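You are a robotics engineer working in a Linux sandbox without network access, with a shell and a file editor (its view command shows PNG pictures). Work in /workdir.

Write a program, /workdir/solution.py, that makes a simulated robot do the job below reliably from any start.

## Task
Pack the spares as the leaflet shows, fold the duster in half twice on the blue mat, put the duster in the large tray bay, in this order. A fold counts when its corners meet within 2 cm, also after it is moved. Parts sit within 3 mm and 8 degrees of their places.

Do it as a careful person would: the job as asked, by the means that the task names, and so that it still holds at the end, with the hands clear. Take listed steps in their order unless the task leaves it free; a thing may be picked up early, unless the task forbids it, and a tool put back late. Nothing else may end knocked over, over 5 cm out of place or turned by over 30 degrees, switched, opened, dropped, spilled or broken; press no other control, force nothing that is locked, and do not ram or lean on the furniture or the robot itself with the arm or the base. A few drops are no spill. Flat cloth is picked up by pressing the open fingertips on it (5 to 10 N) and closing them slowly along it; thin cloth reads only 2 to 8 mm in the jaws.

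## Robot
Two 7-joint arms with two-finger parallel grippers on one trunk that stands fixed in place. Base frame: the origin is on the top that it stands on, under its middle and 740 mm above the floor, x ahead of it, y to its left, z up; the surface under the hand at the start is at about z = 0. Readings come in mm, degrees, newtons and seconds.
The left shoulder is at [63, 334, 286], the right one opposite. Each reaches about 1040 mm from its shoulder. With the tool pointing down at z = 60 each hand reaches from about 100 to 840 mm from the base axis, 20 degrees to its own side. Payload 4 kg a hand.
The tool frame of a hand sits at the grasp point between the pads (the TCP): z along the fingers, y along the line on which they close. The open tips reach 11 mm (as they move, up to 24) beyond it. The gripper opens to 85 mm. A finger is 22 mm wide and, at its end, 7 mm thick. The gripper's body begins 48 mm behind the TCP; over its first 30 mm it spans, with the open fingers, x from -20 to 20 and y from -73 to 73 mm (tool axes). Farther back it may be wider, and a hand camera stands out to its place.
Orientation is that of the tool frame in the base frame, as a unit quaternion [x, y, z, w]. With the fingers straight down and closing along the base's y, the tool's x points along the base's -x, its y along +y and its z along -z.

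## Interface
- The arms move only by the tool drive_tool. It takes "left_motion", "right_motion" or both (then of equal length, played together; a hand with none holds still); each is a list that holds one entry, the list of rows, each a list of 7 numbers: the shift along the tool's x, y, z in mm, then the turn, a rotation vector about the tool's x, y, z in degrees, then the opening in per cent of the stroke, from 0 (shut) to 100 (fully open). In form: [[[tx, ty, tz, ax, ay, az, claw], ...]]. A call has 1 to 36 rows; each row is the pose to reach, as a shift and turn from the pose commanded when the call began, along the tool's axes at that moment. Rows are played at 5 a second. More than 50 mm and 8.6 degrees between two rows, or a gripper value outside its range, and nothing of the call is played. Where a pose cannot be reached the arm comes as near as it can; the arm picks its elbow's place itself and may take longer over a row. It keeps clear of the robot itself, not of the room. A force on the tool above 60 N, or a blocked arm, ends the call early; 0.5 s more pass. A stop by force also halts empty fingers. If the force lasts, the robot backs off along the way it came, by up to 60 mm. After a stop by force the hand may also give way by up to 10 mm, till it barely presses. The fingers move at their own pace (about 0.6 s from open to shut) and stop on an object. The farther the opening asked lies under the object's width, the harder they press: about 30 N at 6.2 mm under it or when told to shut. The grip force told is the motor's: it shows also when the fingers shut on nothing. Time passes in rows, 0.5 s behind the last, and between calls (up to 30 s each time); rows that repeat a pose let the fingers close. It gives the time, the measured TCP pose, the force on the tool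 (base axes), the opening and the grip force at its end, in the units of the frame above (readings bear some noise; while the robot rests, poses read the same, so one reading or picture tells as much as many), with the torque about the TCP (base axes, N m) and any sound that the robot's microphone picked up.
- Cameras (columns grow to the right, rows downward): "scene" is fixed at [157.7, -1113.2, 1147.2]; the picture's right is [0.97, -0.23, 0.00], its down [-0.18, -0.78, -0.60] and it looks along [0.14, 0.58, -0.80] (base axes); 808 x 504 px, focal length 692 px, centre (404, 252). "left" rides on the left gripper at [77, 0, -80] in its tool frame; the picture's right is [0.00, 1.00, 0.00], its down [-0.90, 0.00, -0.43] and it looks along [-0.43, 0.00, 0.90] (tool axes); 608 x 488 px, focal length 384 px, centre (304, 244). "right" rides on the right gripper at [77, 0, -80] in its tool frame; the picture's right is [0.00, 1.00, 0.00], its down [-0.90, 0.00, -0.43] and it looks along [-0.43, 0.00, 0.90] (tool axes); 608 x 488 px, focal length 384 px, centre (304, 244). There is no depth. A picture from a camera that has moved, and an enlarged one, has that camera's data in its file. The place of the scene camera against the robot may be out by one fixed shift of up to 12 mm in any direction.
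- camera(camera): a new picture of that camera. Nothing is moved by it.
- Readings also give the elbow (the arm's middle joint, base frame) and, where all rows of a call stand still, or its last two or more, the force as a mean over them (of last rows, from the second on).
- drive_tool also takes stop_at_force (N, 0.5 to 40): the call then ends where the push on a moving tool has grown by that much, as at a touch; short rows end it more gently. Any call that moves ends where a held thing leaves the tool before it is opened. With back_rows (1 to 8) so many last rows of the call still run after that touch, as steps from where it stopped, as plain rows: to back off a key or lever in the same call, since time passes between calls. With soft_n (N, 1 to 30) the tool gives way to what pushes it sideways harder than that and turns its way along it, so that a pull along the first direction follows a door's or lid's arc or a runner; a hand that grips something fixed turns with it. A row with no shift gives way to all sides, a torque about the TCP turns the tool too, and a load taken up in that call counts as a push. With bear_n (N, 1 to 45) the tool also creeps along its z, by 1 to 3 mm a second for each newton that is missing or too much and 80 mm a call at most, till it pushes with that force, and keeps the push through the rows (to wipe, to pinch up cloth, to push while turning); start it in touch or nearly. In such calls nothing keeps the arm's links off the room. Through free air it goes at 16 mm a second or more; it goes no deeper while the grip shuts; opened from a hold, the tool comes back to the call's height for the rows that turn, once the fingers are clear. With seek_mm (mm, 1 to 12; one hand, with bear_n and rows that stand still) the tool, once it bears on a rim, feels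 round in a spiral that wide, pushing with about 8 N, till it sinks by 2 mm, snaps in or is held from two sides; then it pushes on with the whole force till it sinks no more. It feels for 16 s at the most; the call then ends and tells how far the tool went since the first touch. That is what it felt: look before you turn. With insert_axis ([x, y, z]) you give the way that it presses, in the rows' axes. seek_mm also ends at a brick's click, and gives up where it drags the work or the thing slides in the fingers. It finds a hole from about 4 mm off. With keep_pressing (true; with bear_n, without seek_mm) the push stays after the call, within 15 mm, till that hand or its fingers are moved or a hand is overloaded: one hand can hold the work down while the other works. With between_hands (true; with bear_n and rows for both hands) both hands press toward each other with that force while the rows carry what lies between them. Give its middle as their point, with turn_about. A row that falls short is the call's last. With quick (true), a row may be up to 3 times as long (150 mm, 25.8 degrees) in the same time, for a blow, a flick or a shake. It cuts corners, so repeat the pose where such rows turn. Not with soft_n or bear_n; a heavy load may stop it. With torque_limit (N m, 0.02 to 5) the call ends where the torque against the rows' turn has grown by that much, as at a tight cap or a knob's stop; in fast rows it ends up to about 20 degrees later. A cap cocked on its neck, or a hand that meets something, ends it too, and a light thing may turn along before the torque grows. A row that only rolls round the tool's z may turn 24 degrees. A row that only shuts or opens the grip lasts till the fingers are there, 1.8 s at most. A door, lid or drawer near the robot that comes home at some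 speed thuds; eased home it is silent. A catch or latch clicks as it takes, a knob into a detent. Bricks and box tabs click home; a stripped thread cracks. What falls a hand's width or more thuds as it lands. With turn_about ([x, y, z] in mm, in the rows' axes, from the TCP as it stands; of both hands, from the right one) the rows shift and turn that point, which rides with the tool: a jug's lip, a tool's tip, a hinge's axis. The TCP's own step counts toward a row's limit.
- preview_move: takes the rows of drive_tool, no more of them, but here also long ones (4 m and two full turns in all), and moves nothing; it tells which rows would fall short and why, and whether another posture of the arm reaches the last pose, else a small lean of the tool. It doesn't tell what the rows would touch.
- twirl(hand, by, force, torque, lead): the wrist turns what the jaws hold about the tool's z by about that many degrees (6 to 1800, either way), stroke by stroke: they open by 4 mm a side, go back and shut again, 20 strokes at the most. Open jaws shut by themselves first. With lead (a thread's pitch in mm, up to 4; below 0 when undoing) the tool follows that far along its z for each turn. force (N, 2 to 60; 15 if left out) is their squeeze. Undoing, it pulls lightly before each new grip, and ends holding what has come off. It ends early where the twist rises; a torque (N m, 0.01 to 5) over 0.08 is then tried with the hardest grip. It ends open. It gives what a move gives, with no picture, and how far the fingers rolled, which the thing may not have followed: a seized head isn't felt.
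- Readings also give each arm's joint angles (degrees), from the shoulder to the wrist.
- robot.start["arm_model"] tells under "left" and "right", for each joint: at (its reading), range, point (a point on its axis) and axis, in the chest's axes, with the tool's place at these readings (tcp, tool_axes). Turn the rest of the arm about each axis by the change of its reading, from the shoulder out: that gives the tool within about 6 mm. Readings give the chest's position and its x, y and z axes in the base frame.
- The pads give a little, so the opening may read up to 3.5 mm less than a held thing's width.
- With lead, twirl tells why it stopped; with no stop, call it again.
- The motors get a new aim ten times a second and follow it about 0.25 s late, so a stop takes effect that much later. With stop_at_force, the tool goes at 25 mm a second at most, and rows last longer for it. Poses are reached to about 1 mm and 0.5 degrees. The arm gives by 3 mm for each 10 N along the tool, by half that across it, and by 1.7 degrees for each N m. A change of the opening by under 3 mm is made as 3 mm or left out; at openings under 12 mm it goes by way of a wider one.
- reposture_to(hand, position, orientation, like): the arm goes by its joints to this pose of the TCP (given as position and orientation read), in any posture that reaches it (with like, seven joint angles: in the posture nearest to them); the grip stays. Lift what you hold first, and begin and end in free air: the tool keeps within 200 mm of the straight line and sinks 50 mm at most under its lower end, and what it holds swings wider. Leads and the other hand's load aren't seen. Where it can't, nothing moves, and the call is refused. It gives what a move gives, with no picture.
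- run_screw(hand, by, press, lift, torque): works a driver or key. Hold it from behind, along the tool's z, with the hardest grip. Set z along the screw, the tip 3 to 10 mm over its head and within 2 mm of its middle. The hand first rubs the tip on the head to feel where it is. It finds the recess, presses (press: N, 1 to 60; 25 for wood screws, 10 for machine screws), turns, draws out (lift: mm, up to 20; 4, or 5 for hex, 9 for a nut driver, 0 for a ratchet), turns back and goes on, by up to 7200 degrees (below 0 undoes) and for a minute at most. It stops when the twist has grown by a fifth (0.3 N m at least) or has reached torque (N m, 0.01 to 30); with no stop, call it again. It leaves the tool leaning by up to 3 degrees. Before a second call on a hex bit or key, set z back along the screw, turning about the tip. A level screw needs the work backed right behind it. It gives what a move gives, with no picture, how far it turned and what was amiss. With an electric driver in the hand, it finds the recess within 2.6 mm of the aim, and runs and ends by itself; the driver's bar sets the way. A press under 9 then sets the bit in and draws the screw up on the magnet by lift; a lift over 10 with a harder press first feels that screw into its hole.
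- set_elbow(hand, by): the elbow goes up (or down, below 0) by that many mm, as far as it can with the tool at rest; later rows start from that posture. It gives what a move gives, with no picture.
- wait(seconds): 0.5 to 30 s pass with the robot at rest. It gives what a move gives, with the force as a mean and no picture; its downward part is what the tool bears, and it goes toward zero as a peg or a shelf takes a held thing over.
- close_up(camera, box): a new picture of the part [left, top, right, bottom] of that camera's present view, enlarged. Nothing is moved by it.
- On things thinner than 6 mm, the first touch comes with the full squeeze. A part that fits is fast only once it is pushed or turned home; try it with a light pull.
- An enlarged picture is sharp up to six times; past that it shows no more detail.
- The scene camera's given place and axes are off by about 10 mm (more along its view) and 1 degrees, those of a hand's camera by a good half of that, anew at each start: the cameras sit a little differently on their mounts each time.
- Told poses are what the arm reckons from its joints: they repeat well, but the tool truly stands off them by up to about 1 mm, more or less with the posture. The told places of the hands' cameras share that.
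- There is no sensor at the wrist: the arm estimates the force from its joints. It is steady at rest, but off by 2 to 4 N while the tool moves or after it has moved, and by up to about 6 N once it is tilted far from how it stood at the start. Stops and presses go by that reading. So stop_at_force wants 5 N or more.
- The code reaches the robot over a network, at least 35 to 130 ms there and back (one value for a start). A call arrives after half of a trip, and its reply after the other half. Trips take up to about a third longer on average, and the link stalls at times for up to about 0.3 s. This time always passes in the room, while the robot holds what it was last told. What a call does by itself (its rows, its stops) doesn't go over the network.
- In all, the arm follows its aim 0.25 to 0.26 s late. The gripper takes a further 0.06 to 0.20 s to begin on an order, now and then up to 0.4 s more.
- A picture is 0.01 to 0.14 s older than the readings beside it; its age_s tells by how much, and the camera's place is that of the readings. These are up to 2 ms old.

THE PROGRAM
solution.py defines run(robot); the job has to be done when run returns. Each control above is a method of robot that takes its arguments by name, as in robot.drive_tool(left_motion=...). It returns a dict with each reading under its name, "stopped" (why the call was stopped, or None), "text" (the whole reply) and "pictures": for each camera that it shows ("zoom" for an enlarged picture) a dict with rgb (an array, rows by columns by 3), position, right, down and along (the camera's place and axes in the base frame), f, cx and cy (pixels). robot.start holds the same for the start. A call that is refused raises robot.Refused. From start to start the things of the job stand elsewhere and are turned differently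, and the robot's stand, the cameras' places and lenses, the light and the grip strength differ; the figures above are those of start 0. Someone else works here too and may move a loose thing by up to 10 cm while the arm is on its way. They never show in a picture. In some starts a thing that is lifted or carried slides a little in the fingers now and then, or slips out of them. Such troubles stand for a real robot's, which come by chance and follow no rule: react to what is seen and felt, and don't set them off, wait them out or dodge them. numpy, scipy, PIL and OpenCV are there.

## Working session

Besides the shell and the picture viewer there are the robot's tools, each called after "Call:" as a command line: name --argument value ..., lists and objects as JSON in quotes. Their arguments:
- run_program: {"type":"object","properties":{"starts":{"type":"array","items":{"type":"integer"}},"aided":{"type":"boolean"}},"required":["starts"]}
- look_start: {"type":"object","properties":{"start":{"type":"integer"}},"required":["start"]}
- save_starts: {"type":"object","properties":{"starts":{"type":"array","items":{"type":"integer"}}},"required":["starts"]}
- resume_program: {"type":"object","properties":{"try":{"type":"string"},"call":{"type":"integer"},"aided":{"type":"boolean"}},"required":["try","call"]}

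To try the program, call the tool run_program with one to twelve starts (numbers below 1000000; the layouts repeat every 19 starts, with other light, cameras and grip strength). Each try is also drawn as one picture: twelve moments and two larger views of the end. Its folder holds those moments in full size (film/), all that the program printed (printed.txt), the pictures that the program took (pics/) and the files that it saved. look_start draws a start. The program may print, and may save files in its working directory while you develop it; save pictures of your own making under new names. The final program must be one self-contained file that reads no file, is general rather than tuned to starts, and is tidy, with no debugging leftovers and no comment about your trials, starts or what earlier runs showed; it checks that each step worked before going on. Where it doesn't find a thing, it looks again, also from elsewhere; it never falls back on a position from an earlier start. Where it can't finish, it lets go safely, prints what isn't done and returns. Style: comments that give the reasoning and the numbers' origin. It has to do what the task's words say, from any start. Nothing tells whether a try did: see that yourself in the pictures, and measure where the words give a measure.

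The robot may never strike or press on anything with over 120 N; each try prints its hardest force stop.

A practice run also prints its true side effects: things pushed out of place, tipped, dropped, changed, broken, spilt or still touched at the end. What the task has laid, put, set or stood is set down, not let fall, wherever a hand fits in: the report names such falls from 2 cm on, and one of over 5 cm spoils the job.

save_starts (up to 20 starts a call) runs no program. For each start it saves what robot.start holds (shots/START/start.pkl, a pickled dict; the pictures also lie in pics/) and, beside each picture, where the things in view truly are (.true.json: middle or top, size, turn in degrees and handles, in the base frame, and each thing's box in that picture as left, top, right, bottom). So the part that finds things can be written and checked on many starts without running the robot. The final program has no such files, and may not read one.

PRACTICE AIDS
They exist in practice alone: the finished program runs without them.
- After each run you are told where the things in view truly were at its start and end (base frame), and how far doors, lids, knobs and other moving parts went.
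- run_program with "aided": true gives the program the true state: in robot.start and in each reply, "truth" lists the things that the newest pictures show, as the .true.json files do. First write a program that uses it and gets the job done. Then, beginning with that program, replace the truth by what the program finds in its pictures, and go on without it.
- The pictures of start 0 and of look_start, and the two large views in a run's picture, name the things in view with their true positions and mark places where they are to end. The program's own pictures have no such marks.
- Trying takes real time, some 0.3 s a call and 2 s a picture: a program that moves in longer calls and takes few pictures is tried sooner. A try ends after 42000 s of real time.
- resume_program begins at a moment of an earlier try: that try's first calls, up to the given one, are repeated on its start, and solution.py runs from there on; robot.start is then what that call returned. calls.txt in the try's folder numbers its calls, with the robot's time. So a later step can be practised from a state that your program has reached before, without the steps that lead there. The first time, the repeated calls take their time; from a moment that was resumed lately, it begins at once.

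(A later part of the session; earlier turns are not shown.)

View /workdir/tmp/m.png

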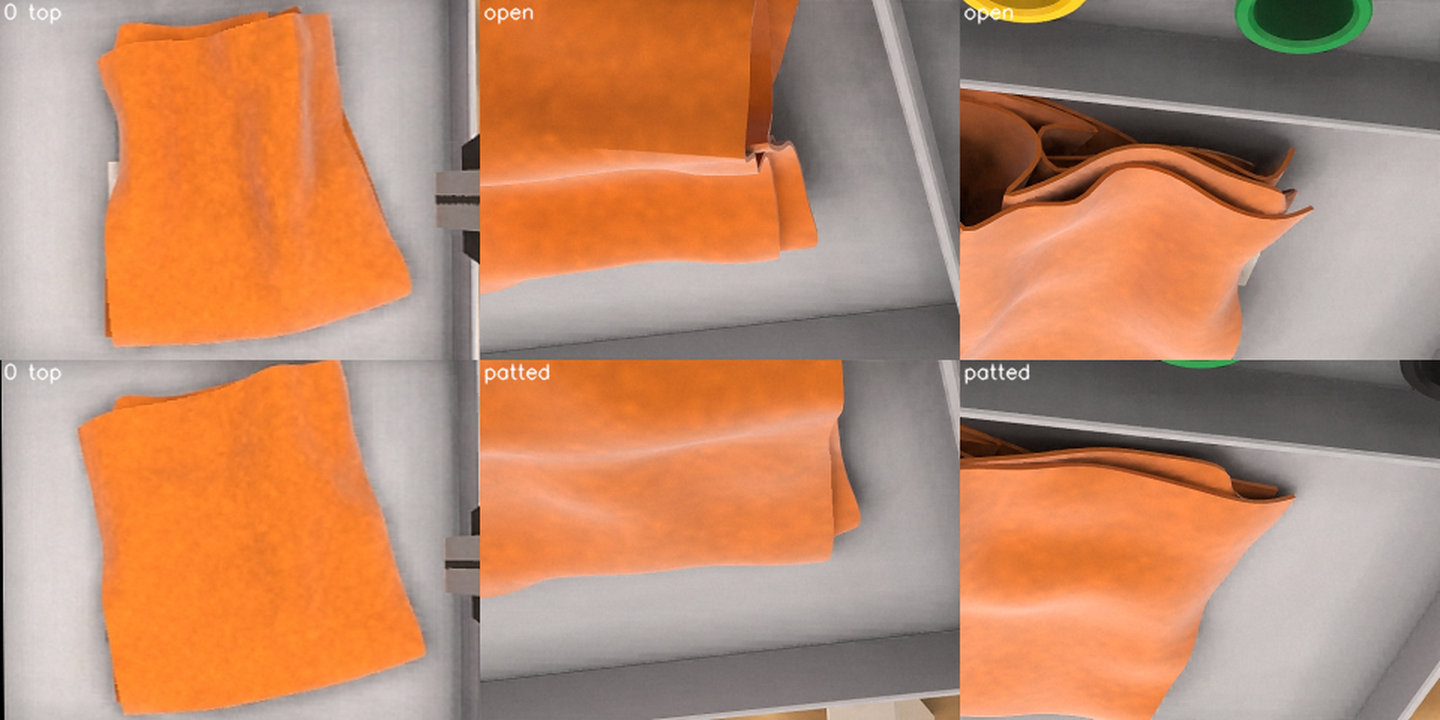

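```bash
cd /workdir; wc dev/src/*.py
```

```text
  118   754  5328 dev/src/a_head.py
  311  2391 18852 dev/src/b_see.py
  178  1044  9132 dev/src/c_move.py
  108   746  6011 dev/src/d_bench.py
  364  2704 21497 dev/src/e_pack.py
  136  1084  8232 dev/src/f_outline.py
  493  3715 28906 dev/src/g_fold.py
   10    12   145 dev/src/z_run.py
 1718 12450 98103 total
```

```bash
cd /workdir; cat dev/src/g_fold.py
```

```text
# --------------------------------------------------------------------------- the duster

CLOTH_TOP = MAT_TOP + 2.0
# Mat coordinates that leave room for both hands between the trunk, the right arm's foot, the leaflet and the tray.
RIGHT_HEM, NEAR_HEM, FAR_HEM = 160.0, -65.0, 205.0
LAYER = 0.85    # thickness of the cloth under a pressing finger
PINCH = 45.0    # opening from which flat cloth is gathered
INSET = 18.0    # from a corner to the middle of the fingers that hold it
OTHER = {"left": "right", "right": "left"}
ABREAST, WIDEST = 195.0, 285.0   # least and greatest distance of the hands side by side


class Folder:
    """Spreads the duster, folds it and lays it in the bay."""

    def __init__(self, bench):
        self.bench, self.arms, self.mat = bench, bench.arms, bench.mat
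        self.yaw = self.mat.yaw + 180   # jaws across the line between the hands, cameras toward the tray
        self.sure = []                  # places known to be the cloth's own corners
        self.used = []                  # places where it was last held
        self.drawn = None               # the way that it was last drawn over the mat

    # ---- looking

    def view_of(self, hand, place, height):
        """The outline from right above `place`. The camera is tipped so that it shows above the fingers."""
        pose = Pose.looking(at_height(place, 0) - self.mat.u * height * np.tan(np.radians(13)),
                            height / np.cos(np.radians(13)), self.yaw, 13)
        return Outline(self.bench.look(hand, pose), CLOTH_TOP)

    def survey(self, height=540.0, place=None):
        """The whole outline, wherever the duster has got to."""
        mat = self.mat
        place = mat(0, 70) if place is None else place
        self.bench.park("right")
        for hand, place in (("left", place), ("left", mat(-120, 120)), ("right", mat(300, 0)), ("left", mat(20, 250))):
            if hand == "right":
                self.bench.park("left")
            outline = self.view_of(hand, place, height)
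            if outline.area and not outline.whole and np.hypot(*(outline.middle - place)[:2]) > 40:
                outline = self.view_of(hand, outline.middle, 560)
            if outline.area:
                return outline
            self.bench.park(hand)
        raise Trouble("the duster was not found")

    # ---- taking hold

    def reach(self, hand, tips, yaw, gap=0.0, way=None):
        """The pose with the fingertips at `tips`, leaning toward `way` as much as the arm needs. By
        default that is along the fingers' width, so that both of them touch."""
        if way is None:
            way = heading(yaw) * np.sign(heading(yaw) @ (SHOULDER[hand] - tips))
        pose = Pose.of_tips(tips, yaw, 0 * UP, gap)
        for _ in range(3):
            pose = Pose.of_tips(tips, yaw, Pose(pose.place, yaw).eased(hand, way).lean, gap)
        return pose

    def strain(self, hand, grip):
        """How awkward a grip is, from 0 on; infinite if the hand would be too near the tray or the leaflet."""
        u, v = self.mat.local(grip.place)
        lean = np.linalg.norm(grip.lean)
        clear = u < 188 and v < (220 if u > -20 else 300) and lean < 36 and np.hypot(*grip.place[:2]) > 80
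        return lean / 100 + max(abs(grip.yaw - 110) - 60, 0) / 200 if clear else np.inf

    def corner_grip(self, hand, outline, corner, toward):
        """Jaws across the hem that runs from this corner toward the other hand, the outer finger off the cloth."""
        hem = unit(sum(corner.edges)) if corner.angle < 60 else max(corner.edges, key=lambda edge: edge @ toward)
        hem = hem if hem @ toward > 0.7 else toward
        frame = Frame(corner.place, bearing(hem))
        along, across = frame.local(outline.points).T
        under = across[(abs(along - INSET) < 8) & (abs(across) < 45)]
        side = np.sign(frame.v @ (outline.middle - corner.place))
        # 6 mm inside the hem; a tip that is narrower than the jaws is taken by its middle.
        if len(under) == 0:
            offset = 0.0
        elif np.ptp(under) > 6 and (abs(along - INSET)[abs(across) < 45] < 2).sum() > 5 and np.ptp(under) < 34:
            offset = (under.max() + under.min()) / 2
        else:
            offset = side * (np.percentile(side * under, 15) + 6)
        yaw = bearing(hem if hand == "left" else -hem) + 180
        return self.reach(hand, frame(INSET, offset, CLOTH_TOP), 135 + wrap(yaw - 135), PINCH)

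    def holding(self, *hands):
        return all(self.arms.width(hand) > 1.0 for hand in hands)   # empty jaws read 0

    def pinch(self, grips):
        """Press the open fingertips on the cloth and shut them slowly."""
        arms = self.arms
        if not arms.go(**{hand: grip.shifted(85 * UP) for hand, grip in grips.items()}):
            return False
        arms.go(15.0, **{hand: grip.shifted(18 * UP) for hand, grip in grips.items()})
        for hand in grips:
            for _ in range(2):
                if arms.force(hand)[2] < 3.5:
                    arms.touch(hand, arms.aim[hand].place[2] - grips[hand].place[2] + 9)
        for _ in range(3):   # cloth that slides from under a finger ends the call, as if it had been dropped
            wide = max(arms.width(hand) for hand in grips)
            if wide < 13 or arms.play({hand: [arms.aim[hand].but(gap=gap) for gap in closing(wide)] for hand in grips}, bear_n=7):
                break
        log("  pinched", *[(h[0], round(arms.measured(h).place[2]), arms.width(h)) for h in grips])
        return self.holding(*grips)

    def let_go(self, *hands, gap=36.0):
        self.arms.jaws(3, **{hand: gap for hand in hands})
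        self.arms.lift(130, *hands, step=15.0)

    def ready(self):
        """Poses from which the hands can get to any grips side by side."""
        return {"left": Pose(self.mat(-80, 100, 220), self.yaw), "right": Pose(self.mat(160, 100, 220), self.yaw)}

    def abreast(self, us, path):
        """Poses that take the fingertips of the hands, each at its u, along a path of (v, z)."""
        return {hand: [self.reach(hand, self.mat(u, v, z), self.yaw, way=-self.mat.v) for v, z in path] for hand, u in us.items()}

    def track(self, us, path, step=20.0):
        return self.arms.go(step, -self.mat.v, **self.abreast(us, path))

    def raising(self, grips, us, z):
        """Poses from two grips up to the height z over the mat's middle. The hands swing round each
        other, since on straight lines they could come too close."""
        starts = {hand: grip.shifted(60 * UP).but(gap=0.0) for hand, grip in grips.items()}
        ends = self.abreast(us, [(100, z)])
        rows = {hand: [starts[hand]] for hand in HANDS}
        for t in (0.25, 0.5, 0.75, 1.0):
            left, right = (starts[hand].toward(ends[hand][0], t) for hand in HANDS)
            line = right.place - left.place
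            apart = unit(line) * max(us["right"] - us["left"] - np.linalg.norm(line), 0) / 2
            rows["left"].append(left.shifted(-apart).eased("left"))
            rows["right"].append(right.shifted(apart).eased("right"))
        return rows

    @staticmethod
    def stations(grips, beyond):
        """The hands' u that keep their distance, with `beyond` mm of cloth outside the right one."""
        span = min(np.hypot(*(grips["right"].place - grips["left"].place)[:2]), WIDEST)
        return {"left": RIGHT_HEM - beyond - span, "right": RIGHT_HEM - beyond}

    # ---- spreading

    def rate(self, corner):
        def among(places):
            return any(np.hypot(*(corner.place - p)[:2]) < 35 for p in places)
        return corner.clean + 0.2 * (corner.angle < 100) + 0.4 * among(self.sure) - 0.3 * among(self.used)

    def best_pair(self, outline):
        """The two places most likely to be the ends of one hem, and the grips for them; None if there are none."""
        plans = []
        for left, right in outline.pairs():
            span = np.linalg.norm(right.place - left.place)
            toward = unit(right.place - left.place)
            # The arms can cross only a little. Two doubled corners would just keep the folds between them.
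            if span > ABREAST + 2 * INSET and toward[1] < 0.5 and max(left.clean, right.clean) > 0.55:
                grips = {"left": self.corner_grip("left", outline, left, toward),
                         "right": self.corner_grip("right", outline, right, -toward)}
                merit = self.rate(left) + self.rate(right) - sum(self.strain(*g) for g in grips.items())
                merit += (span < DUSTER + 15) * (0.3 + 0.5 * outline.straight(left.place, right.place))
                plans.append((merit, (left, right), grips))
        for merit, pair, grips in sorted((p for p in plans if p[0] > -np.inf), key=lambda plan: -plan[0])[:8]:
            up = self.raising(grips, self.stations(grips, INSET + pair[1].short), 290)
            if self.arms.can({hand: [self.ready()[hand], grip.shifted(85 * UP), grip] + up[hand] for hand, grip in grips.items()}):
                log(" pair", merit, *[c.clean for c in pair], *[c.short for c in pair], *[self.mat.local(g.place) for g in grips.values()],
                    *[round(g.yaw) for g in grips.values()], np.linalg.norm(grips["right"].lean))
                return pair, grips
            log(" cannot", merit, *[self.mat.local(g.place) for g in grips.values()])
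        return None

    def lay_out(self, beyond, onward, stretch):
        """Hang the duster from both hands and lay it out toward the far (1) or near (-1) side of the mat."""
        mat, arms = self.mat, self.arms
        us = self.stations(arms.aim, beyond)
        arms.go(25.0, **self.raising(arms.aim, us, 290))
        room = us["left"] - (us["right"] - WIDEST)
        if stretch and room > 15 and self.holding(*HANDS):
            # A stop at 5 N comes some 15 mm after the cloth is taut, as the arms give.
            arms.go(5.0, left=arms.aim["left"].shifted(-room * mat.u), stop_at_force=5)
            us["left"] = min(us["left"], mat.local(arms.aim["left"].place)[0] + 15)
            log("  taut", us["right"] - us["left"], arms.now["stopped"] and "stop", arms.force("left") @ mat.u)
        first, last = (NEAR_HEM - 10, FAR_HEM - 15) if onward > 0 else (FAR_HEM, NEAR_HEM + 15)
        self.track(us, [(first, 290), (first, 262)], 25.0)
        # If a hand loses the cloth the call ends; the other still has to lay it down.
        for _ in HANDS:
            if self.track(us, [(last - 70 * onward, 70), (last, 12)], 15.0):
                break
        log("  held", arms.width("left"), arms.width("right"))
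        self.let_go(*HANDS)
        self.used = [mat(us["left"] - INSET, last + 15 * onward), mat(RIGHT_HEM, last + 15 * onward)]
        self.drawn = onward * mat.v

    def hang_out(self, outline, pair, grips):
        left, right = (corner.place for corner in pair)
        # It leaves the jaws cleanly only if it trails on the side where it lay when they took it. That
        # matters once it is nearly flat; till then it is laid outward, where its next corners are best reached.
        beyond = np.cross(right - left, outline.middle - left)[2] > 0
        onward = -1 if beyond and outline.area > 0.7 * DUSTER ** 2 and min(c.clean for c in pair) > 0.6 else 1
        self.arms.go(**self.ready())
        self.sure, self.used = [], [left, right]
        if self.pinch(grips):
            self.lay_out(INSET + pair[1].short, onward, stretch=not outline.straight(left, right))
        else:
            self.let_go(*HANDS)

    def drag_out(self, outline):
        """Begin afresh: hang the duster from one hand by its top layer and draw it out along the mat. What
        trails farthest is a corner. Hung from that as well, it shows the next corner along a hem."""
        mat, arms = self.mat, self.arms
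        plans = []
        for corner in outline.corners():
            inward = unit(sum(corner.edges))
            for hand in HANDS:
                grip = self.reach(hand, corner.place + 40 * inward, 135 + wrap(bearing(inward) - 45, 180), PINCH)
                plans.append((self.rate(corner) - self.strain(hand, grip) - (hand == "right"), hand, grip, corner))
        for _, hand, grip, corner in sorted(plans, key=lambda plan: -plan[0]):
            self.bench.park("left" if hand == "right" else "right")
            if arms.can({hand: [grip.shifted(85 * UP), grip]}):
                break
        log(" drag", hand, mat.local(grip.place), grip.yaw)
        self.sure, self.used = [], [corner.place]
        if self.pinch({hand: grip}):
            start, end = (mat(150, 40, 400), mat(-140, 180, 40)) if hand == "left" else (mat(-90, 130, 400), mat(150, 110, 40))
            arms.lift(250, hand, step=25.0)
            arms.go(25.0, **{hand: Pose(start, self.yaw)})
            arms.go(20.0, **{hand: Pose(end, self.yaw)})
            self.used, self.drawn = [], unit(at_height(end - start, 0))
            if hand == "left" and self.holding(hand):
                outline = self.view_tail()
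                tail = min(outline.corners() if outline.area else [], key=lambda c: c.place @ self.drawn, default=None)
                if tail is not None:
                    grip = self.corner_grip("right", outline, tail, unit(at_height(end - tail.place, 0)))
                    log(" tail", mat.local(grip.place), grip.yaw, np.linalg.norm(grip.lean))
                    if self.strain("right", grip) < np.inf and arms.can({"right": [grip.shifted(85 * UP), grip]}):
                        if self.pinch({"right": grip}):
                            self.lay_out(INSET, 1, stretch=True)
                            self.sure = self.used[1:]
                            return
                        self.let_go("right")
        self.let_go(hand)

    def view_tail(self):
        return Outline(self.bench.look("right", Pose.looking(self.mat(20, 100), 420, self.yaw, 20)), CLOTH_TOP)

    def lies_flat(self, outline):
        quad = outline.quad(self.mat.yaw)
        short, bulge = outline.misfit(quad)
        log(" flat?", outline.area / DUSTER ** 2, lengths(quad), short, bulge, outline.flat.sum() / outline.area)
        return quad if outline.whole and np.all(abs(lengths(quad) - DUSTER) < 12) and short.max() < 12 and bulge < 14 else None

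    def spread(self):
        """Lay the duster out again and again, each time by its best corners, until it lies flat. Gives its corners."""
        best, stale = 0.0, 0
        for _ in range(ROUNDS):
            outline = self.survey()
            if (quad := self.lies_flat(outline)) is not None:
                return quad
            if self.drawn is not None:   # what trails farthest lies farthest from the hands, and of a square that is a corner
                self.sure.append(outline.points[np.argmin(outline.points @ self.drawn)])
                self.drawn = None
            open_part = outline.area / DUSTER ** 2
            best, stale = (open_part, 0) if open_part > min(best + 0.08, 0.8) else (best, stale + 1)
            if stale < 2 and (plan := self.best_pair(outline)) is not None:
                self.hang_out(outline, *plan)
            else:
                self.drag_out(outline)
                best, stale = 0.0, 0
        raise Trouble("the duster could not be spread flat")

    # ---- smoothing

    def pressing(self, hand, place, yaw, layers, *heights, floor=MAT_TOP):
        """Poses of the shut fingers at these heights over where they would press that many layers flat."""
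        lean = np.linalg.norm(self.reach(hand, at_height(place, floor), yaw, way=-self.mat.v).lean)
        touch = floor + LAYER * layers + 7 * np.sin(np.radians(lean))   # leaning, they touch with an edge
        return [self.reach(hand, at_height(place, touch + z), yaw, way=-self.mat.v) for z in heights]

    def pat(self, hand, yaw, spots, layers, floor=MAT_TOP):
        """Press the shut fingers on each spot with about 10 N, which takes the creases of a grip out. They
        come straight down: the cloth clings to them, so that any stroke would pleat it. False if out of reach."""
        # The last rows are short so as not to strike; 3 mm is what the arm gives at 10 N.
        rows = [pose for spot in spots for pose in self.pressing(hand, spot, yaw, layers, 22, 8, 2, -3, -3, 22, floor=floor)]
        over = rows[0].shifted(50 * UP)
        if not self.arms.can({hand: [over] + rows[3::6]}):
            return False
        self.arms.go(**{hand: over})
        self.arms.go(30.0, -self.mat.v, **{hand: rows})
        self.arms.lift(110, hand)
        return True

    def smooth(self, hand, pins, way, layers, floor=MAT_TOP):
        """Hold the cloth down at each pin with one finger and spread the other along `way`, just above it.
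        That rolls out a hem that lies curled back. The hand leans so that only the first finger presses."""
        arms, yaw = self.arms, bearing(way) + 90

        def pose(pin, gap):
            lean = np.arcsin(P["float"] / (gap + 7))
            tips = at_height(pin, floor + LAYER * layers) + (gap / 2 + 7) * (np.cos(lean) * way + np.sin(lean) * UP)
            return Pose.of_tips(tips, 135 + wrap(yaw - 135), np.degrees(lean) * way, gap)
        for pin in pins:
            rows = [pose(pin, gap) for gap in (16, *np.arange(16, STROKE + 1, 4.6))]
            arms.go(**{hand: rows[0].shifted(45 * UP)})
            arms.go(8.0, **{hand: [rows[0].shifted(z * UP) for z in (8, 2, -2)]})
            arms.play({hand: [row.shifted(-2 * UP) for row in rows] + [rows[-1].shifted(z * UP) for z in (8, 45)]})
        log("  smoothed", snap=1)

    def dress(self, quad, layers, *corners):
        """Pat these corners of the quad flat, from the inside out."""
        for k in corners:
            along, across = (unit(quad[j] - quad[k]) for j in (k ^ 1, 3 - k))
            spots = [quad[k] + u * along + v * across for v in (33, 19, 5) for u in (29, 9)]
            for hand, other, yaw in (("left", "right", self.yaw), ("left", "right", self.yaw + 180), ("right", "left", self.yaw)):
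                self.bench.park(other)
                if self.pat(hand, yaw % 330, spots, layers):
                    break
                log("  no pat", k, hand, yaw)

    def corner(self, hand, quad, k, floor=0.0):
        """A close look at the far right (0) or far left (1) corner of a stack: where the top layer's corner
        is, and the one that shows farthest from it."""
        frame = Frame(quad[k], bearing(quad[0] - quad[1]) + 90 * k)
        view = self.bench.look(hand, Pose.looking(frame(-50, -20, floor) if k else frame(-38, -38, floor), 230, self.yaw + 45 + 45 * k, 19))
        top, other = (frame(*p) for p in layers_at(view, frame))
        log("  corner", k, self.mat.local(top), self.mat.local(other), snap=view)
        return top, other

    def draw(self, start, way, layers):
        """Move the top layer by one finger. The others stay, as the mat holds better than cloth on cloth."""
        rows = (self.pressing("left", start, self.yaw, layers, 60, 8, 2, -1, -1)
                + self.pressing("left", start + way, self.yaw, layers, -1, -1, 22))
        self.arms.go(left=rows[0])
        self.arms.go(8.0, -self.mat.v, left=rows[1:])
        self.arms.lift(110, "left")

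    def even_up(self, quad):
        """Draw the top layer's corners up to the bottom layer's. Cloth can be pulled but not pushed, which is
        why that layer was laid short. It moves like a sheet of paper: out as the fold rolls, and round, so that
        for each mm to the right its left corner goes 0.65 mm out and its right corner as much in."""
        frame, goals = Frame(quad[0], bearing(quad[0] - quad[1])), None
        for _ in range(4):
            tops, others = zip(*(self.corner("left", quad, k) for k in (0, 1)))
            goals = goals or others
            right, left = frame.local(np.array(goals)) - frame.local(np.array(tops))
            # As the inner layer of the second fold, its left end will gain some 8 mm.
            aside = (right[0] + left[0] + P["gain"] + 0.65 * (left[1] - right[1])) / (2 + 2 * 0.65 ** 2)
            ways = [np.array([aside, max((left[1] + right[1]) / 2 - side * 0.65 * aside, 0)]) for side in (1, -1)]
            k = int(ways[1] @ (-1, 1) > ways[0] @ (1, 1))
            log(" even", right, left, *ways, k, snap=1)
            if ways[k] @ (1 - 2 * k, 1) < 4:
                break
            self.draw(tops[k] - 13 * (frame.v + (1 - 2 * k) * frame.u), frame(*ways[k]) - frame.centre, 2)

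    # ---- folding

    def fold_once(self, quad):
        """Lift it by its midline, so that both halves hang equally long, and lay them toward the near side."""
        left, right = (quad[1] + quad[2]) / 2, (quad[0] + quad[3]) / 2
        along = unit(right - left)
        yaw, off = 135 + wrap(bearing(along) + 45), P["bias"] * np.cross(UP, along)
        grips = {"left": self.reach("left", left + 35 * along + off, yaw, PINCH), "right": self.reach("right", right - 35 * along + off, yaw, PINCH)}
        self.arms.go(**self.ready())
        if self.pinch(grips):
            us = self.stations(self.arms.aim, 28)
            self.arms.go(15.0, **self.raising(self.arms.aim, us, 166))
            self.track(us, [(205, 166)])
            self.track(us, [(190, 136), (153, 101), (115, 61), (75, 26), (35, 12)], 12.0)
            log("  held", self.arms.width("left"), self.arms.width("right"))
        self.let_go(*HANDS, gap=34.0)

    def shove(self, hand, hem, inward, yaw, layers, depth):
        """Take all layers at a hem and raise them a little; False, with the hand clear, if one stayed
        behind. A pinch would gather only the top layer. Here one finger stands on the cloth, `depth` from
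        the hem, and the other on the mat, and that one shoves the hems up to the first. The hand rolls as
        it shuts, so that both stay down on their two levels."""
        arms, step = self.arms, LAYER * layers

        def poses(depth, wide):
            return [Pose.of_tips(at_height(hem, MAT_TOP + step / 2) + (depth - max(gap, 8) / 2) * inward, 135 + wrap(yaw - 135),
                                 np.degrees(step / (max(gap, P["level"][layers]) + 7)) * inward, gap) for gap in closing(wide)]
        rows = poses(depth, depth + 8)
        self.bench.park(OTHER[hand])
        if not arms.can({hand: [rows[0].shifted(60 * UP), rows[0], rows[-1]]}):
            log("  no shove")
            return 0
        arms.go(**{hand: rows[0].shifted(60 * UP)})
        arms.go(15.0, **{hand: rows[0].shifted(12 * UP)})
        arms.touch(hand, 21)
        sunk = (arms.aim[hand].place - rows[0].place)[2] * UP
        for more in (9, 7, 0):
            arms.play({hand: [pose.shifted(sunk) for pose in rows]}, bear_n=12)
            shut, w = arms.aim[hand].but(gap=0.0), arms.width(hand)
            arms.go(3.0, **{hand: [shut.shifted(4 * UP)] * 3})
            log("  shoved", depth, sunk[2], w, arms.width(hand))
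            # Jaws that stay wider than the doubled layers are propped open by a kink and grip only that.
            # A little more cloth between them tips it over.
            if arms.width(hand) < 2 * step + 2.2 or not more:
                break
            depth += more
            rows = poses(depth, more + 14)
            arms.go(3.0, **{hand: [rows[0].shifted(sunk + 4 * UP), rows[0].shifted(sunk)]})
        arms.go(8.0, **{hand: [shut.shifted(3 * inward + 15 * UP), shut.shifted(20 * inward + 45 * UP)]})
        view, bare = self.bench.look(hand), Frame(hem + 12 * inward, bearing(inward))
        behind = view.plan(view.colour("orange"), bare, CLOTH_TOP, 4, 1.0).mean()
        log("  raised", arms.width(hand), behind, snap=view)
        if P["trust"] or behind < 0.3 and 1.0 < arms.width(hand):
            return depth
        arms.go(8.0, **{hand: [shut.shifted(3 * inward + 15 * UP), shut.shifted(2 * UP)]})
        self.unshove(hand, inward, depth)
        self.pat(hand, shut.yaw, [hem + d * inward for d in (depth - 10, depth / 2, 7)], layers)
        return False

    def unshove(self, hand, inward, depth):
        """Open by the outer finger alone, so that the hems spring back the way they were shoved."""
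        held = self.arms.aim[hand]
        self.arms.play({hand: [held.shifted(-(gap - 4) / 2 * inward).but(gap=gap) for gap in np.linspace(14, depth, 4)]})
        self.arms.lift(110, hand, step=15.0)

    def fold_twice(self, outline, quad, attempt):
        """Turn the right end over onto the left one like a page. False if it wasn't got hold of."""
        arms = self.arms
        share, depth = P["grips2"][attempt % 4]
        start, end = (share * far + (1 - share) * near for far, near in ((quad[0], quad[3]), (quad[1], quad[2])))
        along = unit(end - start)
        start = outline.edge(start, along)
        if not (depth := self.shove("left", start, along, bearing(along) + 90, 2, depth)):
            return False
        yaw, hinge = arms.aim["left"].yaw, at_height((start + end) / 2, 0)
        radius = (end - start) @ along / 2 - depth + 4
        # The fingers lean over with the page, so that the hem flops outward when they open.
        arms.go(12.0, left=[Pose.of_tips(hinge - (radius + P["long"] * t) * np.cos(np.pi * t) * along
                                         + (8 + P["z"] * t + P["arc"] * np.sin(np.pi * t)) * UP, yaw, -P["lean"] * t * along, 0.0)
                            for t in np.linspace(0, P["upto"], 9)[2:]])
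        log("  held", arms.width("left"), snap=1)
        arms.jaws(2, left=P["open"])
        out = arms.aim["left"].but(lean=-P["lean2"] * along)
        arms.go(6.0, left=[out.shifted(P["out"] * along + P["up"] * UP), out.shifted((P["out"] + 5) * along + 60 * UP)])
        log("  turned", snap=1)
        across = unit(quad[1] - quad[2])
        self.smooth("left", [quad[1] - P["pin"] * along - v * across for v in P["lanes"]], along, 4)
        self.pat("left", yaw, [quad[1] - u * along - v * across for u in (20, 4) for v in (67, 47, 27, 7)], 4)
        return True

    def put_away(self, outline, quad, attempt):
        """Take it by the hem that has all four corners at its end, so that they can't part, and lay it in the bay."""
        arms, tray = self.arms, self.bench.tray
        along = unit(quad[0] - quad[1])
        inward = np.cross(along, UP)
        aside, depth = P["grips4"][attempt % 4]
        if not (depth := self.shove("right", outline.edge(quad[1] + aside * along, inward), inward, bearing(along) + 180, 4, depth)):
            return False
        held = arms.aim["right"].but(lean=0 * UP)
        arms.go(15.0, right=[held.shifted(d * inward + z * UP) for d, z in ((15, 66), (25, 140))])
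        log("  hung", arms.width("right"), snap=1)
        v = BAY_CENTRE[1] + (outline.middle - held.place) @ along   # the grip is off the middle
        arms.go(20.0, right=[Pose(tray(u, w, 200), tray.yaw + yaw) for u, w, yaw in ((-70, 10, 135), (-70, v, 90))])
        arms.go(12.0, -tray.u, right=[Pose(tray(u, v, z), tray.yaw + 90) for u, z in ((-70, 150), (-55, 120), (-15, 75), (77 - depth, 38))])
        log("  held", arms.width("right"), snap=1)
        self.unshove("right", -tray.u, depth - 6)
        log("  open", snap=1)
        if P["iron"]:
            self.smooth("right", [tray(74 - P["pin"], v + aside - w) for w in (aside, 16)], tray.u, 4, TRAY_FLOOR)
        self.pat("right", tray.yaw + 90, [tray(u, v + w) for u in (35, 50, 65) for w in (0, aside / 2 - 5, aside - 7)], 4, TRAY_FLOOR)
        return True

    def measure(self, hand, place, height):
        self.bench.park("left" if hand == "right" else "right")
        outline = self.view_of(hand, place, height)
        quad = outline.quad(self.mat.yaw)
        log(" measure", lengths(quad), *outline.misfit(quad), outline.whole, show=True)
        return outline, quad

    def fold_and_stow(self):
        quad = self.spread()
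        self.dress(quad, 1, 0, 3, 2, 1)
        self.fold_once(self.measure("left", quad.mean(axis=0), 540)[1])
        quad = self.measure("left", self.mat(45, 85), 460)[1]
        self.dress(quad, 2, 0, 1)
        self.even_up(quad)
        self.finish()

    def finish(self):
        any(self.fold_twice(*self.measure("left", self.mat(45, 85), 460), k) for k in range(4))
        any(self.put_away(*self.measure("left", self.mat(100, 85), 330), k) for k in range(4))
        self.measure("right", self.bench.tray(*BAY_CENTRE), 300)


def closing(wide):
    """Openings for a slow pinch. Under 12 mm each step would go by way of a wider one, so the last stretch is one step."""
    return [wide, wide, wide, *np.arange(wide - 4, 12.5, -4), 0, 0, 0]


ROUNDS = 7
P = dict(step=0.85, gain=6, bias=0, level={2: 45, 4: 14}, trust=True, long=0, arc=70, z=10, lean=40, lean2=20, open=24.0, out=50, up=2, upto=1, iron=1, float=5.0, pin=88, lanes=(55, 16, 105),
         grips2=((0.66, 50), (0.5, 54), (0.6, 47), (0.5, 57)), grips4=((48, 53), (62, 56), (40, 52), (55, 58)))
```

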